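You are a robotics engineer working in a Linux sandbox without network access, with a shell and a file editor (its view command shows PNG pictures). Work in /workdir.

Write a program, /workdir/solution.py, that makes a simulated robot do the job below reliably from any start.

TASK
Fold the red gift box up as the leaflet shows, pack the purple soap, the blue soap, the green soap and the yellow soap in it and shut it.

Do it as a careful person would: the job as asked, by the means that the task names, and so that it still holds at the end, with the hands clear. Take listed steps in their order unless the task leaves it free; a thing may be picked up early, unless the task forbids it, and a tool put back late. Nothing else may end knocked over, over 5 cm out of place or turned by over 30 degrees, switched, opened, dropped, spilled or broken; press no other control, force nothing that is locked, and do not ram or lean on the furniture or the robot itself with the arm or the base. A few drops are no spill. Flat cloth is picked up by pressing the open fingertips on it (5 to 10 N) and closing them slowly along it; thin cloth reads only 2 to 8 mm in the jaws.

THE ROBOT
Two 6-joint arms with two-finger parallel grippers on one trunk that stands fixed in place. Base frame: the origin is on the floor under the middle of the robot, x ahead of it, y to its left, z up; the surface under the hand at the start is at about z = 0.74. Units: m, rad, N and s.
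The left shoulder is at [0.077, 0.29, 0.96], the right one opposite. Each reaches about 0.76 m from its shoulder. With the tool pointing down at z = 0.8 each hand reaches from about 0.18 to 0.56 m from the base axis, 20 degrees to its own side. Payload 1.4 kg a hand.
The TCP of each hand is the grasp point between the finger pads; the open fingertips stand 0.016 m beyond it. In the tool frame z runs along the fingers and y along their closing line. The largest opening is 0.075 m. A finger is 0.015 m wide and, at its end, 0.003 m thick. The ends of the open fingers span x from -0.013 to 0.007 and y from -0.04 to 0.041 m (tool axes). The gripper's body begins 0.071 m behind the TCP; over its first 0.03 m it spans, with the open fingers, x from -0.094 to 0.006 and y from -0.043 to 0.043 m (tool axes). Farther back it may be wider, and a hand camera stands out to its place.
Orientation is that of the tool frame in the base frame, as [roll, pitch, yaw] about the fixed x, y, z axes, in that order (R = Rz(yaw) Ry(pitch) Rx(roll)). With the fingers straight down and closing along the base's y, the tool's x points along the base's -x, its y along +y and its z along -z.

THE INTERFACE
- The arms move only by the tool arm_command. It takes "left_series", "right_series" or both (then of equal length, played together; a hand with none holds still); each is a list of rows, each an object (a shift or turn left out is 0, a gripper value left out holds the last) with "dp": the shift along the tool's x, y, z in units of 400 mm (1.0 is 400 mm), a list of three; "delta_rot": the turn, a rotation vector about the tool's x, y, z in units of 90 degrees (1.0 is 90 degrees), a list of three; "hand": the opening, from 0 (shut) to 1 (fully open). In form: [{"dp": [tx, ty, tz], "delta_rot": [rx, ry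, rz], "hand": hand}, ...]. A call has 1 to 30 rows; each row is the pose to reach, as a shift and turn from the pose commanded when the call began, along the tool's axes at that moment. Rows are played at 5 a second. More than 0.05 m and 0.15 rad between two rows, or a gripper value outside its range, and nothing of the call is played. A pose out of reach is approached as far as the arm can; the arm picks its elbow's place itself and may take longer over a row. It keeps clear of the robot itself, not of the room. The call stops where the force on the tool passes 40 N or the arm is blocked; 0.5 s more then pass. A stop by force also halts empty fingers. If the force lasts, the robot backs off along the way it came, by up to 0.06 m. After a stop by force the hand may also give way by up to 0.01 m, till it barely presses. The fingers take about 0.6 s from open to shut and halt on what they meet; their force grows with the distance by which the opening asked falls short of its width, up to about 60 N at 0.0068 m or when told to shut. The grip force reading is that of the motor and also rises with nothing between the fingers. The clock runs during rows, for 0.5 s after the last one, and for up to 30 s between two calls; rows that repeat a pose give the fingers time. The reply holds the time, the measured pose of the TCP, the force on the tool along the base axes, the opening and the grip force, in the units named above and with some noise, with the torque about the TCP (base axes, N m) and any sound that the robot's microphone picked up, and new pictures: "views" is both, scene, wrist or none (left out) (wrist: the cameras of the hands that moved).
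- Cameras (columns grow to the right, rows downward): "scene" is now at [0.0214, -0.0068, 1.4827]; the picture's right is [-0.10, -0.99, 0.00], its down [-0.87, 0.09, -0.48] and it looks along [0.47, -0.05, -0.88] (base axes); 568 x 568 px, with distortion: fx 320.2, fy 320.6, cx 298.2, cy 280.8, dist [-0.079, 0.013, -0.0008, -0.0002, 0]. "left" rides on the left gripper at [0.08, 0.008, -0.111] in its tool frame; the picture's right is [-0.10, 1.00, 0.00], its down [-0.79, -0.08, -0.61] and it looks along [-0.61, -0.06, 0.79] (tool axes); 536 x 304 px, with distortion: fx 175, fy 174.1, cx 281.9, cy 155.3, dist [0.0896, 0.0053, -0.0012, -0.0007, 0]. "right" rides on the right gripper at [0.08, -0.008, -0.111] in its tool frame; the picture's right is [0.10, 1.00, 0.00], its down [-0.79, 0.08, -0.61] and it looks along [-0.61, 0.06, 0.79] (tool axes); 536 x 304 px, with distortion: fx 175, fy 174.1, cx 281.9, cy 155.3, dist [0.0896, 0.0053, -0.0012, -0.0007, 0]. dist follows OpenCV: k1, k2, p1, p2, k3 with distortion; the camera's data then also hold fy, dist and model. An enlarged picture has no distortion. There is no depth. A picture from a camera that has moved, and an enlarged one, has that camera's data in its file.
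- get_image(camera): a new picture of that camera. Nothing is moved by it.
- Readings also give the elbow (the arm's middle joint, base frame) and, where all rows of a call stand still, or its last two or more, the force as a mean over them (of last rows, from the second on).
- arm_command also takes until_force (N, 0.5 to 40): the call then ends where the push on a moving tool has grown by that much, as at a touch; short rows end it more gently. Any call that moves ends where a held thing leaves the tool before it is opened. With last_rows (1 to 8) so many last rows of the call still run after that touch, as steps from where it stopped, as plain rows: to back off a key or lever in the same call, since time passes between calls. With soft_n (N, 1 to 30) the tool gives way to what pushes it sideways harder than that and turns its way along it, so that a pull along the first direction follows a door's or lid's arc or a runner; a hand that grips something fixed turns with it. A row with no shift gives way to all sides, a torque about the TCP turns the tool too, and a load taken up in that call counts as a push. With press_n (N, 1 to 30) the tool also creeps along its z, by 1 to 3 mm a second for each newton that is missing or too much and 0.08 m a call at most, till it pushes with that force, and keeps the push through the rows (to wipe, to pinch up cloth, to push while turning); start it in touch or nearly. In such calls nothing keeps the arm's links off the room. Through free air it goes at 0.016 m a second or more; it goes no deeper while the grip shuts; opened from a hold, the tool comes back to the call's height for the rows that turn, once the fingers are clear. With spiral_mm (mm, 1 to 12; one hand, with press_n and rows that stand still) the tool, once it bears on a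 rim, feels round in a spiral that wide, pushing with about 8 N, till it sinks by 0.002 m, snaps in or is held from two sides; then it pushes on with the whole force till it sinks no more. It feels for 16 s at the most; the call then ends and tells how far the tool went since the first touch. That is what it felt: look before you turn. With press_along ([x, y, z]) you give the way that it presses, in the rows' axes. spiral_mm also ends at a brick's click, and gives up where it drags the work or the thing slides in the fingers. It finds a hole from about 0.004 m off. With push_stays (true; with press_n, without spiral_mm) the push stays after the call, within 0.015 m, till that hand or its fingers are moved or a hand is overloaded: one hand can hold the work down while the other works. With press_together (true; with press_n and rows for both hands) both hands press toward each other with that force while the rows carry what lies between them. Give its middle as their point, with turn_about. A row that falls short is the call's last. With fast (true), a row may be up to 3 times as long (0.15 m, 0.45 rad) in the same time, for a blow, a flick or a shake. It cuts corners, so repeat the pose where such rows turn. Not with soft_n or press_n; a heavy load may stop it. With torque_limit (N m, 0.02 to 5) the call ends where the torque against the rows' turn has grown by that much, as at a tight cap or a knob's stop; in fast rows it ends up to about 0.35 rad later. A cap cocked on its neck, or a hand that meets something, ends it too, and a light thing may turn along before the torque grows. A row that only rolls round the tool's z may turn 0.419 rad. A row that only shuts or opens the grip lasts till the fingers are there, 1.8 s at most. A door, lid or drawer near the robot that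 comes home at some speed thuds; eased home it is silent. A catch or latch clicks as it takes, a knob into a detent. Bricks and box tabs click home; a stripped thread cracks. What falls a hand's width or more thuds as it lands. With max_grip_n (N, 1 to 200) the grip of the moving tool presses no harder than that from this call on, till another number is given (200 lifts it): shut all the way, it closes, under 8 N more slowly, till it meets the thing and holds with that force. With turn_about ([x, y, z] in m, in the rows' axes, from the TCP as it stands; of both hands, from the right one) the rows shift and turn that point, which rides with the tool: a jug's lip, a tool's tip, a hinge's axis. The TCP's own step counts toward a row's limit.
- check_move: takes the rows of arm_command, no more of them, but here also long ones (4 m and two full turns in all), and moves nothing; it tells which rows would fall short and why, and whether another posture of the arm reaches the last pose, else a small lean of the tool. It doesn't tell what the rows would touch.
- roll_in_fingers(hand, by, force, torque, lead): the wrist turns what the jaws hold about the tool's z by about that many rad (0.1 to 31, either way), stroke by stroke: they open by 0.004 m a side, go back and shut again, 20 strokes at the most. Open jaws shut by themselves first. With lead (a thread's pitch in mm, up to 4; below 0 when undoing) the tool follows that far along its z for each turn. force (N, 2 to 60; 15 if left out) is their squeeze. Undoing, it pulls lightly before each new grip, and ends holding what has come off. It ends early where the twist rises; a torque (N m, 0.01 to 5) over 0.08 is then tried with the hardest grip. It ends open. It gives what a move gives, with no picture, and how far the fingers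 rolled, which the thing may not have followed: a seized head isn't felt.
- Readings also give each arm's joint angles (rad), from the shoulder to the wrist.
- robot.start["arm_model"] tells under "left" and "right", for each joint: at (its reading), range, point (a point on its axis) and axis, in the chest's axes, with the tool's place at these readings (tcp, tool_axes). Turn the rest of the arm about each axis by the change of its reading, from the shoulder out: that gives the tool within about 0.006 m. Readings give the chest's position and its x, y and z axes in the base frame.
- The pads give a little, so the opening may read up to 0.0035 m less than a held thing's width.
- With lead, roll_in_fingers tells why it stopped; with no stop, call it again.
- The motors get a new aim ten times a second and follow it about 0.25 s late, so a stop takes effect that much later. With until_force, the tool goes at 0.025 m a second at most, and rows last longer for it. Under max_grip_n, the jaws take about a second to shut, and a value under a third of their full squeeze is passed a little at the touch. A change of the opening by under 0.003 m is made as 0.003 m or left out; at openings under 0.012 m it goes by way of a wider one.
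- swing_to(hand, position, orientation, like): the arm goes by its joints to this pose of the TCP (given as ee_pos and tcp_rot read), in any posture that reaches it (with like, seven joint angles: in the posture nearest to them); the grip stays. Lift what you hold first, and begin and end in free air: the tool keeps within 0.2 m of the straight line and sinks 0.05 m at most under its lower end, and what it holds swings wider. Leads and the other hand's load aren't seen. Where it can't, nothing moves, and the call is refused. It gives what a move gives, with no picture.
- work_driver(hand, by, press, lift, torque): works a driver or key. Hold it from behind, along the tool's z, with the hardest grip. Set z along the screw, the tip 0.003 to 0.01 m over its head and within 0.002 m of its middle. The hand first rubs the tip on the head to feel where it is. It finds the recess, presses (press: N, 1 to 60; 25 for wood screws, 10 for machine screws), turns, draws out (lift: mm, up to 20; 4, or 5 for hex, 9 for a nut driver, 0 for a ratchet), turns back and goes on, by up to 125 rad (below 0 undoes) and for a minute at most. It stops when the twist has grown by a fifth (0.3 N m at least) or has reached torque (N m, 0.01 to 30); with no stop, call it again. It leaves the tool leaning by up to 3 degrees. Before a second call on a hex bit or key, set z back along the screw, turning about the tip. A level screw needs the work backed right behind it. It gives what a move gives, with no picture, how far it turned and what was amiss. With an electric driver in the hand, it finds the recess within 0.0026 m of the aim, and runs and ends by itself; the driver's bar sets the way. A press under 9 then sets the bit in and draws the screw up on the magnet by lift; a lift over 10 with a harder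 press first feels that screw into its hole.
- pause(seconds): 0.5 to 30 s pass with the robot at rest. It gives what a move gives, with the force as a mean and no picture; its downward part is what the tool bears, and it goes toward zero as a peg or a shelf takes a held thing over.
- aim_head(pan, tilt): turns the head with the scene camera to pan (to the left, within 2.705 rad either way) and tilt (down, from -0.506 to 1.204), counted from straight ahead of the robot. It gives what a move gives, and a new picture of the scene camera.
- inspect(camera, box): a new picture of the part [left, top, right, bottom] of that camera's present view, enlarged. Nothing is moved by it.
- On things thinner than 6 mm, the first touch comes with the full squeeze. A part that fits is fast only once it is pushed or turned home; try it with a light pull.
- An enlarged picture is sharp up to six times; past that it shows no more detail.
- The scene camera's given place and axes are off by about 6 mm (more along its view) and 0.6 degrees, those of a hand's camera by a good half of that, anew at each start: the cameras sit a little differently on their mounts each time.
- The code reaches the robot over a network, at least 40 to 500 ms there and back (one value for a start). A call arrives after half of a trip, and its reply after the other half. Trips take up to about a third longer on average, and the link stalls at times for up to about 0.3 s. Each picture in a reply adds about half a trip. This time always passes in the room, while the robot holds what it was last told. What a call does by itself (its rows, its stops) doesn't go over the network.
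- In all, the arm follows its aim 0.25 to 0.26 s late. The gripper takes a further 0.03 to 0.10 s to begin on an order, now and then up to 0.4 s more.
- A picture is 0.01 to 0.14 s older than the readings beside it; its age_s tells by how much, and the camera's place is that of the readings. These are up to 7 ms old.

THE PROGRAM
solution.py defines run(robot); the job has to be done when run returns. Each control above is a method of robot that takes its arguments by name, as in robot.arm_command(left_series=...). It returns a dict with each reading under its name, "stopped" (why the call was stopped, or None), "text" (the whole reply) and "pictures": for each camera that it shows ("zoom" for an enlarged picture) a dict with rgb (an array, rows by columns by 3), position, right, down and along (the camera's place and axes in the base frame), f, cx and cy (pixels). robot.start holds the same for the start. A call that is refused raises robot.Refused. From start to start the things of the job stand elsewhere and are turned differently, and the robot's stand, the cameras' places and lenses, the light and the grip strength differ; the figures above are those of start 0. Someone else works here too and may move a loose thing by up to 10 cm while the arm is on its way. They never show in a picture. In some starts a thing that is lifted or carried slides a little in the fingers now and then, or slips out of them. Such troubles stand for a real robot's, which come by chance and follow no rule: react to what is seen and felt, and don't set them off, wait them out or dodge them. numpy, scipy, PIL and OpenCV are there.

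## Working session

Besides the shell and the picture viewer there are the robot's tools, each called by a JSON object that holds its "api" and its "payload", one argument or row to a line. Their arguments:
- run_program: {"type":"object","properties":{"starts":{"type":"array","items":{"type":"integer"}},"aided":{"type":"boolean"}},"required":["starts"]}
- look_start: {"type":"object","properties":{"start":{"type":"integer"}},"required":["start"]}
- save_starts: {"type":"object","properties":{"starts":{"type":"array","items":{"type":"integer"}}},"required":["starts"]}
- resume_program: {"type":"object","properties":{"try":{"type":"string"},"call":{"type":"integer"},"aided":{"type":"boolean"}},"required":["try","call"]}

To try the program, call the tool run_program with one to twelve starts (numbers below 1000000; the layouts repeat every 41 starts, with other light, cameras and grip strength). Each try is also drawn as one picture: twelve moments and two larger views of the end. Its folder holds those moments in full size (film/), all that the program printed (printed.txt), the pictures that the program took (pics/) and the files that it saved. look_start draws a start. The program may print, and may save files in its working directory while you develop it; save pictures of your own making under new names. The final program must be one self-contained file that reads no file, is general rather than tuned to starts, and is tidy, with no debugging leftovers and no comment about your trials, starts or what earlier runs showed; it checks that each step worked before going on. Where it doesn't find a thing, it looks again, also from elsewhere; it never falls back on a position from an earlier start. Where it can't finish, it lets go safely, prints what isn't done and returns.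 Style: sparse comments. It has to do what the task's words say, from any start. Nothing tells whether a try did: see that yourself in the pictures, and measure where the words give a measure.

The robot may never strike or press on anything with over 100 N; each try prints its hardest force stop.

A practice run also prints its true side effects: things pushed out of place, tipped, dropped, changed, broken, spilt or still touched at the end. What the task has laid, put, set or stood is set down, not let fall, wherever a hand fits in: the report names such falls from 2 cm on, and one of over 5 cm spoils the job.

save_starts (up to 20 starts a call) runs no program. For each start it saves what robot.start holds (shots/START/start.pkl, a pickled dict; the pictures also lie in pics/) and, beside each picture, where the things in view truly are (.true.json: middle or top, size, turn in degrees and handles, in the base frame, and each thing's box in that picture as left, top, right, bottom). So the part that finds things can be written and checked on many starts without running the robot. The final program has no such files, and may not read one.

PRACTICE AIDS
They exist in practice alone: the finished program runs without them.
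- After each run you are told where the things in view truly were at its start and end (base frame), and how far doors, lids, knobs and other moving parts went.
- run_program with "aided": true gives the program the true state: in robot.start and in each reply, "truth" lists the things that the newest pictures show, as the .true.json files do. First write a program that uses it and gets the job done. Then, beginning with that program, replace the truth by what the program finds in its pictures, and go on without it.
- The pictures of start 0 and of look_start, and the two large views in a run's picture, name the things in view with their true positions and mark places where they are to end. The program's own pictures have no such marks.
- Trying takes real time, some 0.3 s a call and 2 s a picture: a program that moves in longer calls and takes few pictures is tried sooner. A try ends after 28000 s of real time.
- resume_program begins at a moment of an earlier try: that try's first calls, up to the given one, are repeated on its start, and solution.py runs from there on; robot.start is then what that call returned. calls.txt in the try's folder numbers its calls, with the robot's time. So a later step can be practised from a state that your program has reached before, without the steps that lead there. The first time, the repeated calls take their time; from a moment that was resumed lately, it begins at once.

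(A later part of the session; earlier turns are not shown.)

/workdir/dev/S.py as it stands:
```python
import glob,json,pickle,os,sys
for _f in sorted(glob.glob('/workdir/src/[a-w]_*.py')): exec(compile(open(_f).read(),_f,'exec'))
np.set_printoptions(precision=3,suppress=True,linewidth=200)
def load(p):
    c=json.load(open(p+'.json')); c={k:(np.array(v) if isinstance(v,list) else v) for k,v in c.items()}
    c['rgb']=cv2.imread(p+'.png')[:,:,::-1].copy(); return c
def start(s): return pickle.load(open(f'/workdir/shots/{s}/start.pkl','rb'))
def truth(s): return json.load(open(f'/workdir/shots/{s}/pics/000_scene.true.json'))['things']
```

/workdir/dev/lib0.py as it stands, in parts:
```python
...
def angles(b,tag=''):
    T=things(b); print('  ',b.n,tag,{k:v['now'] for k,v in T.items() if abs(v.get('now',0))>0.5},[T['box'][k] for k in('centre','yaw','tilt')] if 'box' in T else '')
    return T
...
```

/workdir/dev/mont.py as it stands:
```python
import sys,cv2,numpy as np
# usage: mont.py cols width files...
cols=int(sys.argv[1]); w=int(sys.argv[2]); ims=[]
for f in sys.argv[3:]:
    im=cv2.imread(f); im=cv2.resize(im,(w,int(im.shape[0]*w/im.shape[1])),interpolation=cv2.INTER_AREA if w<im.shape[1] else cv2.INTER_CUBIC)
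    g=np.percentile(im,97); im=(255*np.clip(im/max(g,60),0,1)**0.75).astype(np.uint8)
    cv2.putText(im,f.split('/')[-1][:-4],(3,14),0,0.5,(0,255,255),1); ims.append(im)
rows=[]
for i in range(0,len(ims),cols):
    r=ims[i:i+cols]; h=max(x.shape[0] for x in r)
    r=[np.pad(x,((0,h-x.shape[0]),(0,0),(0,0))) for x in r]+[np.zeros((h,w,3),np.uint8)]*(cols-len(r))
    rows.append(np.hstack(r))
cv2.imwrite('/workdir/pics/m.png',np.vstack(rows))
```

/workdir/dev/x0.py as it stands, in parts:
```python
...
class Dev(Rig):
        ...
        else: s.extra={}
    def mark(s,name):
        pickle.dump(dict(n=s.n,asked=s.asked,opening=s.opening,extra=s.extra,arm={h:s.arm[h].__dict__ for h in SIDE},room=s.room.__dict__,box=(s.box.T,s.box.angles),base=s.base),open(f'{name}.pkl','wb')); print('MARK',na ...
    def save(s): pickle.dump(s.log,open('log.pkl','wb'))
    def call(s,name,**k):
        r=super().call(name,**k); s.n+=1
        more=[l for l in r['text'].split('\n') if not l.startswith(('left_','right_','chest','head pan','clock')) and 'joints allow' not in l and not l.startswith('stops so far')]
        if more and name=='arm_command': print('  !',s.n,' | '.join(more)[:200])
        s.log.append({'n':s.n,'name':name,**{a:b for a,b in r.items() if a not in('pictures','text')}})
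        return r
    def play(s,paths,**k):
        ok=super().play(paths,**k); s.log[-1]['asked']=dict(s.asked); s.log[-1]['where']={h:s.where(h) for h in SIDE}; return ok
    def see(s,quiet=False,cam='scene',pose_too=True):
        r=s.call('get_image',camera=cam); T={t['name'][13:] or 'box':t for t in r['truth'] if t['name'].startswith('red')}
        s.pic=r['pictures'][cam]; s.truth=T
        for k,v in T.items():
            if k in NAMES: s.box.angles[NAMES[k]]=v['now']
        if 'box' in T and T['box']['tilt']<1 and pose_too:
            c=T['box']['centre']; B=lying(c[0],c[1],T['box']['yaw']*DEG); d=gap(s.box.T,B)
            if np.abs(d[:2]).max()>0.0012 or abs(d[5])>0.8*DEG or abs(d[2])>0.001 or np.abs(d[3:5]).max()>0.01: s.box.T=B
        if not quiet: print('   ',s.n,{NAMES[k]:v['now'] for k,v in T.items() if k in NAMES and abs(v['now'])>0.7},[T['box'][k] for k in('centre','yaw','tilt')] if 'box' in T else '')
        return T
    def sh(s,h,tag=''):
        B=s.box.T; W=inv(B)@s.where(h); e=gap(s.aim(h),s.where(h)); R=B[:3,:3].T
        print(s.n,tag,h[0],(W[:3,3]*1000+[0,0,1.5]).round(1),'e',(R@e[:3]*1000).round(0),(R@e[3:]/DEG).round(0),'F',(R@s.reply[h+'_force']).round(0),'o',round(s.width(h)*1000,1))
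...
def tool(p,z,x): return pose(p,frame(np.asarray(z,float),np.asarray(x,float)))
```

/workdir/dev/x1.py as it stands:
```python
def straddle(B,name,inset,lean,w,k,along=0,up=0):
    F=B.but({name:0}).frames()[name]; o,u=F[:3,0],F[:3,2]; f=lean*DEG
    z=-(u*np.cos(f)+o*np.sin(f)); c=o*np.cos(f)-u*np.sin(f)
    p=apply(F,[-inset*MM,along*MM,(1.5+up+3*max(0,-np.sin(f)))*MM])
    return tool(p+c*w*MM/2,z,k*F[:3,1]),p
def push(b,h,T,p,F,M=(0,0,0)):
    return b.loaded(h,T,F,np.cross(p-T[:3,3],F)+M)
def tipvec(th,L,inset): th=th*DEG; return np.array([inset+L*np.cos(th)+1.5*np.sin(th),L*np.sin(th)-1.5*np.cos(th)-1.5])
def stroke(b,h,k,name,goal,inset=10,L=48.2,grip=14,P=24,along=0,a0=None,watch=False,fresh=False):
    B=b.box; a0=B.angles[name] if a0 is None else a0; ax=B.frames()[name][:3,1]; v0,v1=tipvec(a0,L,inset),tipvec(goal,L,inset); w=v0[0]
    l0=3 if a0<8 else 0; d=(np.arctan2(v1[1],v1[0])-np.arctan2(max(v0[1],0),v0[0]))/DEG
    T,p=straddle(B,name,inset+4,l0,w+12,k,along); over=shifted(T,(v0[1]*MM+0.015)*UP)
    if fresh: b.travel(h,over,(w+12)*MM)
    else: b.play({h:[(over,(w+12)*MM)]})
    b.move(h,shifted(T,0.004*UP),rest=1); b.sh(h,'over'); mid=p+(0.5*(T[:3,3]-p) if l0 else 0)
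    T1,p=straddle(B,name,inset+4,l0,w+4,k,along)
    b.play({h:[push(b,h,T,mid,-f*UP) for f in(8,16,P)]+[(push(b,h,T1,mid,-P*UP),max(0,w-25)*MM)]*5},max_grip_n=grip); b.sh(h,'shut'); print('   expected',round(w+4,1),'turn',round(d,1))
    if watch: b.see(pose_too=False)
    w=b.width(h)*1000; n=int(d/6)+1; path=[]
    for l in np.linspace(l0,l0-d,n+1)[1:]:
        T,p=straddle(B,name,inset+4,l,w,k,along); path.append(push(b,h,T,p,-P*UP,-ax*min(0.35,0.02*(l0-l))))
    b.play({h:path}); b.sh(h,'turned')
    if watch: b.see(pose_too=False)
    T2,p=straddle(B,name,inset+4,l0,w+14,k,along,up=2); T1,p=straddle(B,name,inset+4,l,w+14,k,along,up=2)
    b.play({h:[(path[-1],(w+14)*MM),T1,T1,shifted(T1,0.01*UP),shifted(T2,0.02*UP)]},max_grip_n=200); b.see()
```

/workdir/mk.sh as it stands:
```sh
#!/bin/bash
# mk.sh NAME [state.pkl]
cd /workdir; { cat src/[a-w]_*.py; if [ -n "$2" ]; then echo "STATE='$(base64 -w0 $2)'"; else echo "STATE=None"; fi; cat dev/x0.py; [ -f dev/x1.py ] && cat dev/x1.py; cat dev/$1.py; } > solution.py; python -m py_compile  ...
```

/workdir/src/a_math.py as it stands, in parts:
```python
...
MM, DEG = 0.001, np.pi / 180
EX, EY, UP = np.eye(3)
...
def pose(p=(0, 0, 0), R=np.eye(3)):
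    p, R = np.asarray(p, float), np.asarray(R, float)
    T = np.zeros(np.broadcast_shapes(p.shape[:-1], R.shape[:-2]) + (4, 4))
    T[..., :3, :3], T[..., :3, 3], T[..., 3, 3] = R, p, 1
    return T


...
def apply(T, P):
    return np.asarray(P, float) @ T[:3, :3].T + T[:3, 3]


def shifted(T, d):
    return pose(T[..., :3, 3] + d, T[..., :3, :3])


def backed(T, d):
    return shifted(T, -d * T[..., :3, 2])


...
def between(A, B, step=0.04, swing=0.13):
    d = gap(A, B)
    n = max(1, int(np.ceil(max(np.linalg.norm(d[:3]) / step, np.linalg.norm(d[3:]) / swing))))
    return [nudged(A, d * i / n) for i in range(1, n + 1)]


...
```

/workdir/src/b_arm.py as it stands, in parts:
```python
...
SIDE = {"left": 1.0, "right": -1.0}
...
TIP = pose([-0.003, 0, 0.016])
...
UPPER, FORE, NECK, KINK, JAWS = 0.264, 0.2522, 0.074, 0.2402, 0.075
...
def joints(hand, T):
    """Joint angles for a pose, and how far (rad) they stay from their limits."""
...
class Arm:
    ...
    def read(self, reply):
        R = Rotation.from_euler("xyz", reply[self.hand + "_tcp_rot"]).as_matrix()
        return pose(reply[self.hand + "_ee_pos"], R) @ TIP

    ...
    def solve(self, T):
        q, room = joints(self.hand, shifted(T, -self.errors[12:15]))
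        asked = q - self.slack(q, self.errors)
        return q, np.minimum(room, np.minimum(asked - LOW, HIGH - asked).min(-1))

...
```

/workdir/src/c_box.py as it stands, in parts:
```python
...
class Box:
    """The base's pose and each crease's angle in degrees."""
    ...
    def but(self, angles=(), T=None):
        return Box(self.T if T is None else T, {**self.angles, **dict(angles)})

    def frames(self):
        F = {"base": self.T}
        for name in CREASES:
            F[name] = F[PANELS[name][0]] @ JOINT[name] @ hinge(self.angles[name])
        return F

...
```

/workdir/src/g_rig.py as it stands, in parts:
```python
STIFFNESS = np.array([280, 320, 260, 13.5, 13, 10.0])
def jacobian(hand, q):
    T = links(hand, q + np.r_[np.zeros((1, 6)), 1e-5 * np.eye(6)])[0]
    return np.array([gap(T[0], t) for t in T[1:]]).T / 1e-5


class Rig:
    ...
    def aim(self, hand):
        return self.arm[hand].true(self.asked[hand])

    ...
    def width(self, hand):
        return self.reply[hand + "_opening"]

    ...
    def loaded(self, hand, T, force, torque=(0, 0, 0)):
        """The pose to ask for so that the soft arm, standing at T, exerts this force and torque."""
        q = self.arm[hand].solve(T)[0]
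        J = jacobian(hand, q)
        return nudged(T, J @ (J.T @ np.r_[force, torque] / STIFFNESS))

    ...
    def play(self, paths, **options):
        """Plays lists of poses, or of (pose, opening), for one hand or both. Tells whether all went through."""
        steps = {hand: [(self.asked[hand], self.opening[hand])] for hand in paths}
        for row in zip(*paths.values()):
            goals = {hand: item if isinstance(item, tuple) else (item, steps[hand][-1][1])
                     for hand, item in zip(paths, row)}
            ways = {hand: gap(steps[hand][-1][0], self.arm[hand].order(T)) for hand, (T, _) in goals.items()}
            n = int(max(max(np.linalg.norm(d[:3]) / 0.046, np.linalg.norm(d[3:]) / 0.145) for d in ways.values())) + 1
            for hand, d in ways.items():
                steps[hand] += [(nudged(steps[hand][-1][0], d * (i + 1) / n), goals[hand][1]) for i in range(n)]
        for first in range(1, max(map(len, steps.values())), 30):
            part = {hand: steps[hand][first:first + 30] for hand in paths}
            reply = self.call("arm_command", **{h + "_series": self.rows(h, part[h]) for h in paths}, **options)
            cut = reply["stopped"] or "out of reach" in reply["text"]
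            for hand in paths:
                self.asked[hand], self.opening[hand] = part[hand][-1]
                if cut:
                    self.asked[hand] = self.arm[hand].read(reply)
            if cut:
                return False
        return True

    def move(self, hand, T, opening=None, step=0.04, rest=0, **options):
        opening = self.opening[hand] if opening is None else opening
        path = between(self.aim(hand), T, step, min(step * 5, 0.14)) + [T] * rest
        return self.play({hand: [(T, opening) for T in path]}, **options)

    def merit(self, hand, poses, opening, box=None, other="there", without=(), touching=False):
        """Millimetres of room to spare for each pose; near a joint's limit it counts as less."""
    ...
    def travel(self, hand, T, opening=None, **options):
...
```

```bash
cd /workdir
python - <<'E'
s=open('dev/x1.py').read()
s=s[:s.index('def stroke')]+'''def stroke(b,h,k,name,d,inset=12,L=48.2,grip=17,P=30,along=0,a0=None,watch=False,fresh=False):
    B=b.box; a0=B.angles[name] if a0 is None else a0; ax=B.frames()[name][:3,1]; v0=tipvec(a0,L,inset); w=v0[0]
    l0=2
    T,p=straddle(B,name,inset,l0,w+8,k,along); over=shifted(T,(v0[1]*MM+0.015)*UP)
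    if fresh: b.travel(h,over,(w+8)*MM)
    else: b.play({h:[(over,(w+8)*MM)]})
    mid=p+0.5*(T[:3,3]-p); T1,p=straddle(B,name,inset,l0,w,k,along)
    b.play({h:[shifted(T,0.008*UP),shifted(T,0.003*UP),shifted(T,0.003*UP)]+[push(b,h,T,mid,-f*UP) for f in(8,18,P)]})
    b.play({h:[(push(b,h,T1,mid,-P*UP),max(0,w-14)*MM)]*10},max_grip_n=grip); b.sh(h,'shut %.0f %.0f'%(w,b.reply[h+'_grip_force']))
    w=b.width(h)*1000; n=int(d/6)+1; path=[]
    for l in np.linspace(l0,l0-d,n+1)[1:]:
        T,p=straddle(B,name,inset,l,w,k,along); path.append(push(b,h,T,p,-P*UP,-ax*min(0.35,0.025*(l0-l))))
    b.play({h:path}); b.sh(h,'turned %.0f'%b.reply[h+'_grip_force'])
    if watch: b.see(pose_too=False)
    T2,p=straddle(B,name,inset,l0,75,k,along,up=2); T1,p=straddle(B,name,inset,l,w,k,along,up=2)
    b.play({h:[(path[-1],JAWS),path[-1],T1,shifted(T1,0.01*UP),shifted(T2,0.02*UP)]},max_grip_n=200); b.see()
def squeeze(b,h,k,name,goal,L=48.2,P=12,along=0,grip=40):
    B=b.box; a0=B.angles[name]; ax=B.frames()[name][:3,1]; inset=7; v0=tipvec(a0,L,inset); w=v0[0]
    T,p=straddle(B,name,inset,0,w+12,k,along,up=1); over=shifted(T,(v0[1]*MM+0.012)*UP); b.play({h:[(over,(w+12)*MM)]})
    path=[shifted(T,0.008*UP),T,push(b,h,T,p,-P*UP)]
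    for x in np.linspace(w,3,8):
        T,p=straddle(B,name,3,0,x,k,along,up=1); path.append((push(b,h,T,p,-P*UP),max(0,x-6)*MM))
    b.play({h:path+path[-1:]*3},max_grip_n=200); b.sh(h,'squeezed %.0f'%b.reply[h+'_grip_force']); b.see(pose_too=False)
    for l in(-8,-16,-22):
        T,p=straddle(B,name,1.5,l,3,k,along,up=1); b.play({h:[push(b,h,T,p,-P*UP,-ax*0.35)]}); b.sh(h,l); b.see(pose_too=False)
    T2,p=straddle(B,name,1.5,0,3,k,along,up=4)
    b.play({h:[(T,0.02),T2,T2,shifted(T2,0.03*UP),shifted(T2,0.06*UP)]}); b.see()
def pick(b,name,along=0,leans=(2,-15,-30)):
    opts=[(round(min(b.merit(h,np.array([straddle(b.box,name,12,l,66,k,along,2)[0] for l in leans]),0.066,touching=True)),1),h,k) for h in SIDE for k in(1,-1)]
    print(name,opts); return max(opts)[1:]
'''
open('dev/x1.py','w').write(s)
E
cat > dev/p3.py <<'E'
def run(robot):
    b=Dev(robot)
    for name in('side+','side-'):
        h,k=pick(b,name)
        for i in range(5):
            a=b.box.angles[name]
            if a>42: break
            stroke(b,h,k,name,20 if a<3 else 30,watch=True,fresh=i==0)
        else: return
        squeeze(b,h,k,name,106); b.mark(name)
E
./mk.sh p3 runs/020_start34/cal.pkl
```

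```text
(no output)
```

{"api": "resume_program", "payload": {
  "try": "020_start34",
  "call": 34,
  "aided": true
}}

```text
start 34: the program ran to its end; ended at 122 s after 35 calls; force stops 0; side effects: none; picture: runs/025_start34/film.png
truly, at the start (base frame, m): red gift box middle [0.42, -0.153, 0.741], turned 137.0 degrees; soap middle [0.598, 0.009, 0.75], turned 35.0 degrees; red gift box inside top [0.419, -0.155, 0.743], turned 137.0 degrees; soap middle [0.588, 0.118, 0.75], turned 23.0 degrees; soap middle [0.694, -0.038, 0.75], turned -5.0 degrees; soap middle [0.75, 0.084, 0.75], turned -105.0 degrees; red gift box back wall middle [0.344, -0.234, 0.741], turned to -0.0 degrees (shut 90.0, open 0.0); red gift box right back ear middle [0.26, -0.155, 0.741], turned to 0.0 degrees (shut 90.0, open 0.0); red gift box right side middle [0.335, -0.074, 0.741], turned to 0.0 degrees (shut 90.0, open 0.0); red gift box left back ear middle [0.429, -0.313, 0.741], turned to 0.0 degrees (shut 90.0, open 0.0); red gift box lid middle [0.272, -0.311, 0.741], turned to 0.0 degrees (shut 90.0, open 0.0); red gift box left side middle [0.504, -0.232, 0.741], turned to 0.0 degrees (shut 90.0, open 0.0); red gift box right lid wing middle [0.193, -0.242, 0.741], turned to 0.0 degrees (shut 90.0, open 0.0); red gift box front wall middle [0.495, -0.072, 0.741], turned to -0.0 degrees (shut 90.0, open 0.0); red gift box right front ear middle [0.412, 0.008, 0.741], turned to -0.0 degrees (shut 90.0, open 0.0); red gift box wall top middle [0.514, -0.052, 0.741], turned to -0.0 degrees (shut 90.0, open 0.0)
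truly, at the end (base frame, m): red gift box middle [0.421, -0.159, 0.741], turned 137.0 degrees; soap middle [0.598, 0.009, 0.75], turned 35.0 degrees; red gift box inside top [0.42, -0.16, 0.743], turned 137.0 degrees; soap middle [0.588, 0.118, 0.75], turned 23.0 degrees; soap middle [0.694, -0.038, 0.75], turned -5.0 degrees; soap middle [0.75, 0.084, 0.75], turned -105.0 degrees; red gift box right side middle [0.337, -0.08, 0.748], turned to 14.5 degrees (shut 90.0, open 0.0); red gift box right back ear middle [0.262, -0.161, 0.748], turned to 0.1 degrees (shut 90.0, open 0.0); red gift box right front ear middle [0.414, 0.002, 0.748], turned to 0.0 degrees (shut 90.0, open 0.0); red gift box back wall middle [0.345, -0.24, 0.741], turned to -0.0 degrees (shut 90.0, open 0.0); red gift box front wall middle [0.496, -0.078, 0.742], turned to 0.2 degrees (shut 90.0, open 0.0); red gift box wall top middle [0.515, -0.058, 0.742], turned to -0.0 degrees (shut 90.0, open 0.0); red gift box right lid wing middle [0.194, -0.247, 0.742], turned to 0.0 degrees (shut 90.0, open 0.0); red gift box inner wall middle [0.534, -0.038, 0.742], turned to -0.0 degrees (shut 90.0, open 0.0); red gift box lid middle [0.273, -0.317, 0.741], turned to 0.0 degrees (shut 90.0, open 0.0); red gift box left side middle [0.505, -0.238, 0.741], turned to -0.0 degrees (shut 90.0, open 0.0)
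truly, parts that move: red gift box back wall turns from 90 (shut) to 0 (open) degrees: -0 at the start, -0 to 0.2 on the way, -0 at the end; red gift box right back ear turns from 90 (shut) to 0 (open) degrees: 0 at the start, 0 to 0.1 on the way, 0.1 at the end; red gift box right side turns from 90 (shut) to 0 (open) degrees: 0 at the start, 0 to 43.1 on the way, 14.5 at the end; red gift box left back ear turns from 90 (shut) to 0 (open) degrees: 0 at the start, 0 to 0 on the way, 0 at the end; red gift box lid turns from 90 (shut) to 0 (open) degrees: 0 at the start, -0.1 to 0 on the way, 0 at the end; red gift box left side turns from 90 (shut) to 0 (open) degrees: 0 at the start, 0 to 0 on the way, -0 at the end; red gift box right lid wing turns from 90 (shut) to 0 (open) degrees: 0 at the start, 0 to 0 on the way, 0 at the end; red gift box front wall turns from 90 (shut) to 0 (open) degrees: -0 at the start, -0 to 0.2 on the way, 0.2 at the end
side+ [(np.float64(-31.6), 'left', 1), (np.float64(-40.0), 'left', -1), (np.float64(20.6), 'right', 1), (np.float64(-78.0), 'right', -1)]
37 shut 60 14 r [110.4  -0.   -1.8] e [-9.  8. 14.] [3. 3. 0.] F [ 2. -1. 26.] o 59.3
38 turned 10 r [108.4  -1.1   8.6] e [ 8. 12. 17.] [ 4. -1. -2.] F [-0. -2. 26.] o 56.2
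    39 {'side+': 25.2} [[0.42, -0.153, 0.741], 137.0, 0]
    41 {'side+': 7.0} [[0.42, -0.154, 0.741], 137.0, 0]
44 shut 60 14 r [110.4   2.2  -2.2] e [-8. 10. 13.] [3. 3. 0.] F [ 2. -0. 29.] o 56.2
45 turned 6 r [105.9   0.1  11.8] e [23. 16. 25.] [ 5. -6. -3.] F [ 0. -1. 28.] o 49.8
    46 {'side+': 17.0} [[0.421, -0.156, 0.741], 137.0, 0]
    48 {'side+': 17.0} [[0.421, -0.157, 0.742], 137.0, 0]
51 shut 59 0 r [141.5   5.9  13.1] e [23. 14. 29.] [ 5. -7. -4.] F [ 1.  0. -1.] o 45.6
52 turned 0 r [106.5   1.4  14.3] e [30. 18. 31.] [ 6. -9. -4.] F [ 0. -1.  5.] o 45.2
    53 {'side+': 14.5} [[0.42, -0.155, 0.741], 137.0, 0]
    55 {'side+': 14.5} [[0.42, -0.156, 0.742], 137.0, 0]
58 shut 59 0 r [140.8   5.8  14.2] e [22. 14. 30.] [ 5. -7. -4.] F [-0.  1.  1.] o 46.0
59 turned 0 r [106.7   1.1  14. ] e [30. 18. 31.] [ 6. -9. -5.] F [2. 2. 9.] o 45.6
    60 {'side+': 14.5} [[0.42, -0.156, 0.741], 137.0, 0]
    62 {'side+': 14.5} [[0.42, -0.157, 0.741], 137.0, 0]
65 shut 59 0 r [141.9   5.9  13.7] e [24. 14. 29.] [ 5. -7. -4.] F [1. 1. 0.] o 44.8
66 turned 0 r [106.8   0.1  13.8] e [31. 17. 31.] [ 6. -9. -5.] F [2. 2. 8.] o 44.5
    67 {'side+': 14.5} [[0.42, -0.157, 0.741], 137.0, 0]
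    69 {'side+': 14.5} [[0.421, -0.159, 0.741], 137.0, 0]
```

```bash
cd /workdir; head -32 runs/025*/printed.txt
```

```text
side+ [(np.float64(-31.6), 'left', 1), (np.float64(-40.0), 'left', -1), (np.float64(20.6), 'right', 1), (np.float64(-78.0), 'right', -1)]
37 shut 60 14 r [110.4  -0.   -1.8] e [-9.  8. 14.] [3. 3. 0.] F [ 2. -1. 26.] o 59.3
38 turned 10 r [108.4  -1.1   8.6] e [ 8. 12. 17.] [ 4. -1. -2.] F [-0. -2. 26.] o 56.2
    39 {'side+': 25.2} [[0.42, -0.153, 0.741], 137.0, 0]
    41 {'side+': 7.0} [[0.42, -0.154, 0.741], 137.0, 0]
44 shut 60 14 r [110.4   2.2  -2.2] e [-8. 10. 13.] [3. 3. 0.] F [ 2. -0. 29.] o 56.2
45 turned 6 r [105.9   0.1  11.8] e [23. 16. 25.] [ 5. -6. -3.] F [ 0. -1. 28.] o 49.8
    46 {'side+': 17.0} [[0.421, -0.156, 0.741], 137.0, 0]
    48 {'side+': 17.0} [[0.421, -0.157, 0.742], 137.0, 0]
51 shut 59 0 r [141.5   5.9  13.1] e [23. 14. 29.] [ 5. -7. -4.] F [ 1.  0. -1.] o 45.6
52 turned 0 r [106.5   1.4  14.3] e [30. 18. 31.] [ 6. -9. -4.] F [ 0. -1.  5.] o 45.2
    53 {'side+': 14.5} [[0.42, -0.155, 0.741], 137.0, 0]
    55 {'side+': 14.5} [[0.42, -0.156, 0.742], 137.0, 0]
58 shut 59 0 r [140.8   5.8  14.2] e [22. 14. 30.] [ 5. -7. -4.] F [-0.  1.  1.] o 46.0
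59 turned 0 r [106.7   1.1  14. ] e [30. 18. 31.] [ 6. -9. -5.] F [2. 2. 9.] o 45.6
    60 {'side+': 14.5} [[0.42, -0.156, 0.741], 137.0, 0]
    62 {'side+': 14.5} [[0.42, -0.157, 0.741], 137.0, 0]
65 shut 59 0 r [141.9   5.9  13.7] e [24. 14. 29.] [ 5. -7. -4.] F [1. 1. 0.] o 44.8
66 turned 0 r [106.8   0.1  13.8] e [31. 17. 31.] [ 6. -9. -5.] F [2. 2. 8.] o 44.5
    67 {'side+': 14.5} [[0.42, -0.157, 0.741], 137.0, 0]
    69 {'side+': 14.5} [[0.421, -0.159, 0.741], 137.0, 0]
```

```bash
cd /workdir; sed -n 35,52p runs/025*/calls.txt; python -c "
import pickle,glob
for r in pickle.load(open(glob.glob('runs/023*/log.pkl')[0],'rb'))[:14]: print(r['n'],r['name'],r.get('stopped'),list(r.keys()) if r['n']==39 else '')"; python dev/mont.py 4 500 runs/025*/film/0[6-9]*.png
```

```text
35 66.1 s arm_command
36 68.1 s arm_command
37 70.9 s arm_command
38 72.6 s arm_command
39 72.9 s get_image
40 75.4 s arm_command
41 75.7 s get_image
42 76.8 s arm_command
43 78.7 s arm_command
44 81.5 s arm_command
45 83.5 s arm_command
46 84.2 s get_image
47 87.1 s arm_command
48 87.4 s get_image
49 89.0 s arm_command
50 90.9 s arm_command
51 93.7 s arm_command
52 95.7 s arm_command
35 arm_command None 
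36 arm_command None 
37 arm_command None 
38 get_image None 
39 arm_command None ['n', 'name', 'stopped', 'clock', 'left_ee_pos', 'left_tcp_rot', 'left_force', 'left_wrist_torque', 'left_opening', 'left_grip_force', 'left_joint angles', 'left_elbow', 'right_ee_pos', 'right_tcp_rot', 'right_force', 'right_wrist_torque', 'right_opening', 'right_grip_force', 'right_joint angles', 'right_elbow', "right joints allow a turn about the tool's z of", 'chest position', 'chest axes', 'head pan, tilt', 'truth', 'asked', 'where']
40 get_image None 
41 arm_command None 
42 get_image None 
43 arm_command None 
44 arm_command None 
45 arm_command None 
46 get_image None 
47 arm_command None 
48 get_image None 
```

```bash
cd /workdir; python - <<'E'
s=open('dev/x0.py').read()
s=s.replace("if a not in('pictures','text')","if a not in('pictures','truth')")
open('dev/x0.py','w').write(s)
s=open('dev/x1.py').read()
s=s.replace("max(0,w-14)*MM)]*10","max(0,w-(14 if a0<3 else 30))*MM)]*10")
a=s.index("    T2,p=straddle(B,name,inset,l0,75"); e=s.index("def squeeze")
s=s[:a]+'''    l=min(l0,l+15); T,p=straddle(B,name,inset,l,b.width(h)*1000,k,along); b.move(h,push(b,h,T,p,-P*UP),step=0.02); b.sh(h,'back')
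    if watch: b.see(pose_too=False)
    T2,p=straddle(B,name,inset,l0,75,k,along,up=2)
    b.play({h:[(shifted(T,0.002*UP),b.width(h)+0.008)]*3+[(shifted(T,0.012*UP),JAWS),shifted(T2,0.03*UP)]},max_grip_n=200); b.sh(h,'up'); b.see()
'''+s[e:]
open('dev/x1.py','w').write(s)
E
sed -i 's/watch=True,fresh=i==0/inset=12 if a<3 else 6,watch=True,fresh=i==0/; s/range(5)/range(4)/; s/else: return/else: b.save(); return/' dev/p3.py
./mk.sh p3 runs/020_start34/cal.pkl
```

```text
(no output)
```

{"api": "resume_program", "payload": {
  "try": "020_start34",
  "call": 34,
  "aided": true
}}

```text
start 34: the program ran to its end; ended at 113 s after 36 calls; force stops 1, the hardest at 40 N; side effects: none; picture: runs/026_start34/film.png
truly, at the start (base frame, m): red gift box middle [0.42, -0.153, 0.741], turned 137.0 degrees; soap middle [0.598, 0.009, 0.75], turned 35.0 degrees; red gift box inside top [0.419, -0.155, 0.743], turned 137.0 degrees; soap middle [0.588, 0.118, 0.75], turned 23.0 degrees; soap middle [0.694, -0.038, 0.75], turned -5.0 degrees; soap middle [0.75, 0.084, 0.75], turned -105.0 degrees; red gift box back wall middle [0.344, -0.234, 0.741], turned to -0.0 degrees (shut 90.0, open 0.0); red gift box right back ear middle [0.26, -0.155, 0.741], turned to 0.0 degrees (shut 90.0, open 0.0); red gift box right side middle [0.335, -0.074, 0.741], turned to 0.0 degrees (shut 90.0, open 0.0); red gift box left back ear middle [0.429, -0.313, 0.741], turned to 0.0 degrees (shut 90.0, open 0.0); red gift box lid middle [0.272, -0.311, 0.741], turned to 0.0 degrees (shut 90.0, open 0.0); red gift box left side middle [0.504, -0.232, 0.741], turned to 0.0 degrees (shut 90.0, open 0.0); red gift box right lid wing middle [0.193, -0.242,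 0.741], turned to 0.0 degrees (shut 90.0, open 0.0); red gift box front wall middle [0.495, -0.072, 0.741], turned to -0.0 degrees (shut 90.0, open 0.0); red gift box right front ear middle [0.412, 0.008, 0.741], turned to -0.0 degrees (shut 90.0, open 0.0); red gift box wall top middle [0.514, -0.052, 0.741], turned to -0.0 degrees (shut 90.0, open 0.0)
truly, at the end (base frame, m): red gift box middle [0.429, -0.171, 0.741], turned 135.0 degrees; soap middle [0.598, 0.009, 0.75], turned 35.0 degrees; red gift box inside top [0.428, -0.173, 0.743], turned 135.0 degrees; soap middle [0.588, 0.118, 0.75], turned 23.0 degrees; soap middle [0.694, -0.038, 0.75], turned -5.0 degrees; soap middle [0.75, 0.084, 0.75], turned -105.0 degrees; red gift box right side middle [0.349, -0.091, 0.752], turned to 25.1 degrees (shut 90.0, open 0.0); red gift box right back ear middle [0.271, -0.17, 0.752], turned to 0.1 degrees (shut 90.0, open 0.0); red gift box right front ear middle [0.428, -0.012, 0.752], turned to 0.0 degrees (shut 90.0, open 0.0); red gift box back wall middle [0.351, -0.25, 0.742], turned to 0.0 degrees (shut 90.0, open 0.0); red gift box front wall middle [0.507, -0.093, 0.742], turned to 0.2 degrees (shut 90.0, open 0.0); red gift box wall top middle [0.526, -0.073, 0.742], turned to -0.0 degrees (shut 90.0, open 0.0); red gift box inner wall middle [0.545, -0.054, 0.742], turned to -0.0 degrees (shut 90.0, open 0.0); red gift box right lid wing middle [0.199, -0.252, 0.742], turned to 0.0 degrees (shut 90.0, open 0.0); red gift box left side middle [0.511, -0.253, 0.741], turned to -0.0 degrees (shut 90.0, open 0.0); red gift box lid middle [0.276, -0.325, 0.742], turned to -0.0 degrees (shut 90.0, open 0.0)
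truly, parts that move: red gift box back wall turns from 90 (shut) to 0 (open) degrees: -0 at the start, -0 to 0.2 on the way, 0 at the end; red gift box right back ear turns from 90 (shut) to 0 (open) degrees: 0 at the start, 0 to 0.1 on the way, 0.1 at the end; red gift box right side turns from 90 (shut) to 0 (open) degrees: 0 at the start, 0 to 54.8 on the way, 25.1 at the end; red gift box left back ear turns from 90 (shut) to 0 (open) degrees: 0 at the start, 0 to 0 on the way, 0 at the end; red gift box lid turns from 90 (shut) to 0 (open) degrees: 0 at the start, -0.2 to 0 on the way, -0 at the end; red gift box left side turns from 90 (shut) to 0 (open) degrees: 0 at the start, 0 to 0 on the way, -0 at the end; red gift box right lid wing turns from 90 (shut) to 0 (open) degrees: 0 at the start, 0 to 0 on the way, 0 at the end; red gift box front wall turns from 90 (shut) to 0 (open) degrees: -0 at the start, -0 to 0.3 on the way, 0.2 at the end
side+ [(np.float64(-31.6), 'left', 1), (np.float64(-40.0), 'left', -1), (np.float64(20.6), 'right', 1), (np.float64(-78.0), 'right', -1)]
  ! 37 stopped in row 5 (right hand): the force on the tool passed its limit at 40 N (the readings are from after the stop); the commanded pose is now the measured one
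37 shut 60 0 r [108.9  -0.2   1. ] e [0. 0. 0.] [0. 0. 0.] F [1. 0. 7.] o 58.9
38 turned 14 r [108.8   2.3   6.5] e [ 8. 15. 15.] [ 5. -2. -2.] F [-2. -0. 30.] o 55.5
    39 {'side+': 25.4} [[0.42, -0.155, 0.741], 137.0, 0]
40 back r [111.4   3.1  -0.5] e [-5. 12. 12.] [ 3.  2. -0.] F [-0. -1. 30.] o 56.2
    41 {'side+': 7.8} [[0.42, -0.155, 0.741], 137.0, 0]
42 up r [118.4   0.6  30.4] e [ 1.  1. -3.] [-0. -1. -0.] F [-1. -6. -2.] o 74.9
    43 {'side+': 7.8} [[0.42, -0.157, 0.741], 137.0, 0]
46 shut 54 14 r [113.6   3.5  -3.5] e [-8. 12. 12.] [3. 3. 0.] F [ 3. -1. 31.] o 50.2
47 turned 15 r [111.2   2.1   9.6] e [26. 19. 25.] [ 6. -8. -4.] F [-1. -1. 31.] o 44.5
    48 {'side+': 40.8} [[0.42, -0.157, 0.741], 137.0, 0]
49 back r [114.5   3.    4.7] e [15. 15. 16.] [ 4. -4. -2.] F [ 1. -2. 31.] o 44.5
    50 {'side+': 26.0} [[0.42, -0.157, 0.741], 137.0, 0]
51 up r [125.3   1.1  31.9] e [ 2.  1. -2.] [-0. -1. -0.] F [-1. -3. -0.] o 74.9
    52 {'side+': 16.4} [[0.423, -0.162, 0.741], 136.0, 0]
55 shut 53 14 r [112.5   4.2  -2.7] e [-8. 12. 13.] [3. 3. 0.] F [ 3. -0. 30.] o 49.8
56 turned 7 r [110.9   2.5   9.7] e [26. 19. 25.] [ 6. -7. -3.] F [-2. -1. 31.] o 42.9
    57 {'side+': 49.6} [[0.423, -0.162, 0.741], 136.0, 0]
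58 back r [112.6   3.8   5. ] e [14. 16. 17.] [ 4. -4. -1.] F [ 0. -3. 32.] o 42.9
    59 {'side+': 35.4} [[0.423, -0.162, 0.741], 136.0, 0]
60 up r [124.9   1.   31. ] e [ 2.  1. -3.] [-0. -1.  0.] F [-1. -3. -0.] o 74.9
    61 {'side+': 20.6} [[0.426, -0.166, 0.741], 136.0, 0]
64 shut 52 13 r [112.   4.  -3.] e [-8. 12. 12.] [3. 3. 0.] F [ 2. -1. 30.] o 47.5
65 turned 15 r [109.9   2.4   9. ] e [26. 19. 25.] [ 6. -8. -3.] F [-1.  0. 31.] o 41.4
    66 {'side+': 54.8} [[0.426, -0.167, 0.741], 136.0, 0]
67 back r [112.9   3.8   3.4] e [16. 16. 15.] [ 4. -4. -1.] F [ 1.  1. 31.] o 41.4
    68 {'side+': 40.5} [[0.426, -0.167, 0.741], 136.0, 0]
69 up r [123.9   0.3  31.3] e [ 1.  0. -2.] [ 0. -1.  0.] F [-0. -4. -2.] o 74.9
    70 {'side+': 25.1} [[0.429, -0.171, 0.741], 135.0, 0]
```

```bash
cd /workdir
cat > dev/ck.py <<'E'
import pickle,sys,glob
run=glob.glob('/workdir/runs/%s*'%sys.argv[1])[0]; n=int(sys.argv[2]); L=pickle.load(open(run+'/log.pkl','rb'))
e=[r for r in L if r['n']<=n and 'state' in r][-1]; d=pickle.loads(e['state']); d['n']=n
pickle.dump(d,open('/workdir/ck.pkl','wb')); print(run,n,'from',e['n'])
E
python - <<'E'
import pickle
d=pickle.load(open('runs/020_start34/cal.pkl','rb')); L=pickle.load(open('runs/026_start34/log.pkl','rb'))
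e=[r for r in L if 'asked' in r][-1]; d['asked']=e['asked']; d['n']=70; d['opening']['right']=0.075; pickle.dump(d,open('ck.pkl','wb'))
print([r['text'] for r in L if r['n'] in(37,)][0])
s=open('dev/x0.py').read()
a=s.index("    def mark"); e=s.index("    def save")
s=s[:a]+'''    def state(s): return pickle.dumps(dict(n=s.n,asked=s.asked,opening=s.opening,extra=s.extra,arm={h:s.arm[h].__dict__ for h in SIDE},room=s.room.__dict__,box=(s.box.T,s.box.angles),base=s.base))
    def mark(s,name):
        open(f'{name}.pkl','wb').write(s.state()); print('MARK',name,s.n); s.save()
'''+s[e:]
s=s.replace("s.log[-1]['asked']=dict(s.asked);","s.log[-1]['asked']=dict(s.asked); s.log[-1]['state']=s.state();")
s=s.replace("        if not quiet:","        s.log[-1]['state']=s.state()\n        if not quiet:")
open('dev/x0.py','w').write(s)
s=open('src/g_rig.py').read()
s=s.replace('''or "out of reach" in reply["text"]''','''or "out of reach" in reply["text"] or "now the measured" in reply["text"]''')
open('src/g_rig.py','w').write(s)
E
cat >> dev/x1.py <<'E'
def pinch(B,name,a,r,k,along=0):
    F=B.but({name:a}).frames()[name]; return tool(apply(F,[r*MM,along*MM,0]),-F[:3,0],k*F[:3,1])
def scoop(b,h,k,name,a,r=18,L=48.2,along=0):
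    B=b.box; a0=B.angles[name]; F=B.frames()[name]; ax=F[:3,1]
    T=pinch(B,name,a,r,k,along); z=T[:3,2]; c=np.cross(ax,z); c*=-np.sign(c[2])
    edge=apply(F,[L*MM,along*MM,-1.5*MM]); top=apply(F,[r*MM,along*MM,1.5*MM])
    depth=(top-edge)@z; outer=edge+c*5*MM+z*depth
    floor=B.but({name:0}).frames()[name][2,3]-1.5*MM+4*MM
    if outer[2]<floor: outer=outer-z*(floor-outer[2])/-z[2]
    w=(outer-top)@c+8*MM; T0=pose(outer-c*w/2,T[:3,:3]); print('scoop w',w,'depth',(outer-edge)@z,b.merit(h,T0[None],w,touching=True))
    b.travel(h,backed(T0,depth+0.012),w); b.move(h,T0,step=0.01,rest=1); b.sh(h,'in')
    path=between(T0,T,0.003); n=len(path)
    b.play({h:[(b.loaded(h,X,-4*UP,-ax*0.6*(i+1)/n),max(0,w-(w+0.01)*(i+1)/n)) for i,X in enumerate(path)]},max_grip_n=200); b.move(h,b.aim(h),0,rest=2); b.sh(h,'scooped %.0f'%b.reply[h+'_grip_force']); b.see(pose_too=False)
E
cat > dev/p5.py <<'E'
def run(robot):
    b=Dev(robot); b.see(); h='right'; k=1; name='side+'; B=b.box; ax=B.frames()[name][:3,1]
    scoop(b,h,k,name,55); b.mark('sc')
    def go(a,M): 
        b.move(h,b.loaded(h,pinch(B,name,a,18,k),-5*UP,-ax*M),step=0.02,rest=1); b.sh(h,a); b.see(pose_too=False)
    go(75,0.7); go(92,0.8); b.call('pause',seconds=8); b.see(pose_too=False); go(75,0.5); go(60,0.2)
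    go(90,0.8); go(105,0.9); go(120,1); go(132,1); go(110,0.5); go(90,0.2)
    b.move(h,pinch(B,name,85,19,k),0.03,rest=2); b.move(h,backed(b.aim(h),0.05)); b.see(); b.call('pause',seconds=10); b.see(); b.mark('end')
E
./mk.sh p5 ck.pkl
```

```text
clock: 69.9
left_ee_pos: [0.247, 0.4683, 0.9682]
left_tcp_rot: [3.138, 0.076, -2.456]
left_force: [-0.8, -0.1, 0.0]
left_mean force: [0.27, 0.19, -0.26]
left_wrist_torque: [-0.02, -0.03, 0.0]
left_opening: 0.0749
left_grip_force: 0.1
left_joint angles: [-0.726, 0.019, 0.0, 1.843, 1.204, 1.571, -0.04]
left_elbow: [0.079, 0.317, 1.2241]
right_ee_pos: [0.3374, -0.0771, 0.758]
right_tcp_rot: [-3.077, 0.01, -2.344]
right_force: [-0.6, 0.2, 6.6]
right_mean force: [-2.15, 2.83, 27.98]
right_wrist_torque: [-0.02, -0.05, -0.03]
right_opening: 0.0589
right_grip_force: 0.4
right_joint angles: [0.716, 0.738, 0.0, 1.742, 0.644, 1.634, -0.082]
right_elbow: [0.2089, -0.1699, 1.155]
right joints allow a turn about the tool's z of: [2.094, -1.92]
chest position: [0.0002, -0.0, 0.9601]
chest axes: [[1.0, 0.0, 0.0001], [0.0, 1.0, 0.0], [-0.0001, 0.0, 1.0]]
head pan, tilt: [-0.115, 1.042]
stops so far: 1, the hardest at 40 N
stopped in row 5 (right hand): the force on the tool passed its limit at 40 N (the readings are from after the stop); the commanded pose is now the measured one
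```

{"api": "resume_program", "payload": {
  "try": "026_start34",
  "call": 70,
  "aided": true
}}

```text
start 34: the program ran to its end; ended at 167 s after 33 calls; force stops 1, the hardest at 40 N; side effects: none; picture: runs/027_start34/film.png
truly, at the start (base frame, m): red gift box middle [0.42, -0.153, 0.741], turned 137.0 degrees; soap middle [0.598, 0.009, 0.75], turned 35.0 degrees; red gift box inside top [0.419, -0.155, 0.743], turned 137.0 degrees; soap middle [0.588, 0.118, 0.75], turned 23.0 degrees; soap middle [0.694, -0.038, 0.75], turned -5.0 degrees; soap middle [0.75, 0.084, 0.75], turned -105.0 degrees; red gift box back wall middle [0.344, -0.234, 0.741], turned to -0.0 degrees (shut 90.0, open 0.0); red gift box right back ear middle [0.26, -0.155, 0.741], turned to 0.0 degrees (shut 90.0, open 0.0); red gift box right side middle [0.335, -0.074, 0.741], turned to 0.0 degrees (shut 90.0, open 0.0); red gift box left back ear middle [0.429, -0.313, 0.741], turned to 0.0 degrees (shut 90.0, open 0.0); red gift box lid middle [0.272, -0.311, 0.741], turned to 0.0 degrees (shut 90.0, open 0.0); red gift box left side middle [0.504, -0.232, 0.741], turned to 0.0 degrees (shut 90.0, open 0.0); red gift box right lid wing middle [0.193, -0.242, 0.741], turned to 0.0 degrees (shut 90.0, open 0.0); red gift box front wall middle [0.495, -0.072, 0.741], turned to -0.0 degrees (shut 90.0, open 0.0); red gift box right front ear middle [0.412, 0.008, 0.741], turned to -0.0 degrees (shut 90.0, open 0.0); red gift box wall top middle [0.514, -0.052, 0.741], turned to -0.0 degrees (shut 90.0, open 0.0)
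truly, at the end (base frame, m): red gift box middle [0.424, -0.171, 0.742], turned 134.0 degrees; soap middle [0.598, 0.009, 0.75], turned 35.0 degrees; red gift box inside top [0.423, -0.172, 0.743], turned 134.0 degrees; soap middle [0.588, 0.118, 0.75], turned 23.0 degrees; soap middle [0.694, -0.038, 0.75], turned -5.0 degrees; soap middle [0.75, 0.084, 0.75], turned -105.0 degrees; red gift box right side middle [0.356, -0.099, 0.764], turned to 71.2 degrees (shut 90.0, open 0.0); red gift box right back ear middle [0.276, -0.175, 0.764], turned to 0.0 degrees (shut 90.0, open 0.0); red gift box right front ear middle [0.437, -0.021, 0.764], turned to -0.1 degrees (shut 90.0, open 0.0); red gift box back wall middle [0.344, -0.247, 0.742], turned to -0.0 degrees (shut 90.0, open 0.0); red gift box front wall middle [0.504, -0.094, 0.742], turned to 0.1 degrees (shut 90.0, open 0.0); red gift box wall top middle [0.524, -0.075, 0.742], turned to -0.0 degrees (shut 90.0, open 0.0); red gift box inner wall middle [0.544, -0.057, 0.742], turned to -0.0 degrees (shut 90.0, open 0.0); red gift box left side middle [0.504, -0.254, 0.742], turned to 0.2 degrees (shut 90.0, open 0.0); red gift box right lid wing middle [0.192, -0.245, 0.742], turned to 0.1 degrees (shut 90.0, open 0.0); red gift box lid middle [0.267, -0.32, 0.741], turned to 0.0 degrees (shut 90.0, open 0.0)
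truly, parts that move: red gift box back wall turns from 90 (shut) to 0 (open) degrees: -0 at the start, -0 to 0.2 on the way, -0 at the end; red gift box right back ear turns from 90 (shut) to 0 (open) degrees: 0 at the start, 0 to 0.1 on the way, 0 at the end; red gift box right side turns from 90 (shut) to 0 (open) degrees: 0 at the start, 0 to 133.9 on the way, 71.2 at the end; red gift box left back ear turns from 90 (shut) to 0 (open) degrees: 0 at the start, 0 to 0.1 on the way, 0.1 at the end; red gift box lid turns from 90 (shut) to 0 (open) degrees: 0 at the start, -0.2 to 0 on the way, 0 at the end; red gift box left side turns from 90 (shut) to 0 (open) degrees: 0 at the start, 0 to 0.2 on the way, 0.2 at the end; red gift box right lid wing turns from 90 (shut) to 0 (open) degrees: 0 at the start, 0 to 0.1 on the way, 0.1 at the end; red gift box front wall turns from 90 (shut) to 0 (open) degrees: -0 at the start, -0 to 0.3 on the way, 0.1 at the end
    71 {'side+': 25.1} [[0.429, -0.171, 0.741], 135.0, 0]
scoop w 0.030655019987372543 depth 0.01674924318593946 [13.791]
73 in r [119.9  -0.4  11.2] e [ 2. -0. -2.] [ 0. -1. -0.] F [1. 2. 3.] o 31.2
75 scooped 22 r [106.    1.   15.9] e [-8.  2. 10.] [1. 4. 1.] F [ 6. -3. 12.] o 7.6
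    76 {'side+': 37.4} [[0.435, -0.18, 0.741], 135.0, 0]
MARK sc 76
77 75 r [99.5  1.6 21.9] e [-10.   3.   9.] [1. 3. 1.] F [ 5. -1. 21.] o 8.4
    78 {'side+': 55.7} [[0.435, -0.181, 0.741], 135.0, 0]
79 92 r [94.1  2.9 24.8] e [-8.  3.  8.] [1. 2. 0.] F [-1. -0. 24.] o 8.4
    80 {'side+': 71.9} [[0.435, -0.181, 0.741], 135.0, 0]
    82 {'side+': 72.1} [[0.435, -0.181, 0.741], 135.0, 0]
83 75 r [97.8  1.8 22.4] e [-9.  3.  9.] [1. 3. 1.] F [ 2. -1. 21.] o 7.2
    84 {'side+': 58.6} [[0.435, -0.181, 0.741], 135.0, 0]
85 60 r [101.3   1.3  19.2] e [-8.  3. 10.] [1. 3. 1.] F [ 3.  2. 15.] o 6.1
    86 {'side+': 47.1} [[0.435, -0.181, 0.741], 135.0, 0]
87 90 r [92.5  1.9 24.6] e [-11.   2.   8.] [1. 3. 0.] F [-1. -1. 22.] o 7.6
    88 {'side+': 73.7} [[0.435, -0.181, 0.741], 135.0, 0]
89 105 r [92.4  3.3 17.1] e [-4.  4. -1.] [1. 1. 0.] F [-3. -1.  6.] o 2.3
    90 {'side+': 106.2} [[0.423, -0.172, 0.741], 135.0, 0]
91 120 r [89.8  3.4 15.4] e [ 0.  5. -1.] [ 1. -0. -0.] F [1. 2. 3.] o 2.3
    92 {'side+': 121.9} [[0.421, -0.17, 0.742], 134.0, 0]
93 132 r [86.3 -0.1 13. ] e [ 3.  3. -0.] [ 1. -1. -1.] F [1. 4. 3.] o 2.3
    94 {'side+': 133.9} [[0.423, -0.168, 0.741], 134.0, 0]
95 110 r [92.   0.9 16.3] e [4. 3. 0.] [ 1. -1. -1.] F [-1. -3.  4.] o 2.3
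    96 {'side+': 112.1} [[0.422, -0.169, 0.741], 134.0, 0]
97 90 r [96.6  1.3 17.6] e [2. 3. 1.] [ 1. -1. -1.] F [-1. -3.  8.] o 2.3
    98 {'side+': 91.6} [[0.422, -0.17, 0.741], 134.0, 0]
    101 {'side+': 71.2} [[0.424, -0.171, 0.742], 134.0, 0]
    103 {'side+': 71.2} [[0.424, -0.171, 0.742], 134.0, 0]
MARK end 103
```

```bash
cd /workdir; cat > dev/t11.py <<'E'
exec(open('/workdir/dev/S.py').read())
L=pickle.load(open(glob.glob('runs/%s*/log.pkl'%sys.argv[1])[0],'rb')); h=sys.argv[2]; name=sys.argv[3]
for i,r in enumerate(L):
    if 'asked' in r:
        d=pickle.loads(L[min(i+1,len(L)-1)].get('state',r['state'])); B=Box(*d['box']); Fr=B.frames()[name]
        R=Rotation.from_euler('xyz',r[h+'_tcp_rot']).as_matrix(); T=pose(r[h+'_ee_pos'],R)@TIP
        q=joints(h,T)[0]; qa=joints(h,r['asked'][h])[0]; J=jacobian(h,q); W=np.linalg.solve(J.T,STIFFNESS*(q-qa))
        F=np.array(r[h+'_force']); M=np.array(r[h+'_wrist_torque'])+np.cross(np.array(r[h+'_ee_pos'])-Fr[:3,3],F)
        M2=W[3:]+np.cross(T[:3,3]-Fr[:3,3],W[:3])
        print(r['n'],B.angles[name],'M',round(M@Fr[:3,1],2),round(M2@Fr[:3,1],2),(B.T[:3,:3].T@F).round(0),(B.T[:3,:3].T@W[:3]).round(0),'grip',r[h+'_grip_force'],r[h+'_opening'])
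E
python dev/t11.py 027 right side+;python dev/t11.py 026 right side+
```

```text
72 25.1 M -0.18 -1.04 [-1.  5.  1.] [-4.  6. -1.] grip 0.1 0.0312
73 25.1 M -0.16 0.95 [1. 2. 3.] [  4. -12.  -3.] grip 0.1 0.0312
74 25.1 M 0.25 2.06 [ 6. -2. 11.] [  9. -12.   5.] grip 21.2 0.0076
75 37.4 M 0.19 0.97 [ 6. -3. 12.] [5. 0. 6.] grip 21.9 0.0076
77 55.7 M 0.46 0.19 [ 5. -1. 21.] [ 1.  3. 13.] grip 24.3 0.0084
79 71.9 M 0.34 0.14 [-1. -0. 24.] [-1. -7. 14.] grip 26.2 0.0084
83 58.6 M 0.11 0.06 [ 2. -1. 21.] [ 1.  4. 13.] grip 19.4 0.0072
85 47.1 M 0.04 -0.45 [ 3.  2. 15.] [ 0.  7. 10.] grip 13.2 0.0061
87 73.7 M 0.36 -0.11 [-1. -1. 22.] [-3. -2. 14.] grip 20.5 0.0076
89 106.2 M 0.09 0.33 [-3. -1.  6.] [-0.  6.  0.] grip 52.5 0.0023
91 121.9 M 0.19 0.99 [1. 2. 3.] [ 4. 11. -2.] grip 52.1 0.0023
93 133.9 M 0.17 -4.83 [1. 4. 3.] [-15. -22.  -8.] grip 51.7 0.0023
95 112.1 M 0.01 -2.21 [-1. -3.  4.] [ -7. -13.  -3.] grip 51.9 0.0023
97 91.6 M -0.08 -0.73 [-1. -3.  8.] [-2. -3.  1.] grip 51.2 0.0023
99 91.6 M -0.05 -0.16 [-1. -2. -0.] [-1.  4. -6.] grip 0.1 0.03
100 71.2 M -0.07 -0.63 [-1. -0. -3.] [-2. -2. -7.] grip 0.0 0.03Traceback (most recent call last):
  File "/workdir/dev/t11.py", line 5, in <module>
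    d=pickle.loads(L[min(i+1,len(L)-1)].get('state',r['state'])); B=Box(*d['box']); Fr=B.frames()[name]
                                                    ~^^^^^^^^^
KeyError: 'state'
```

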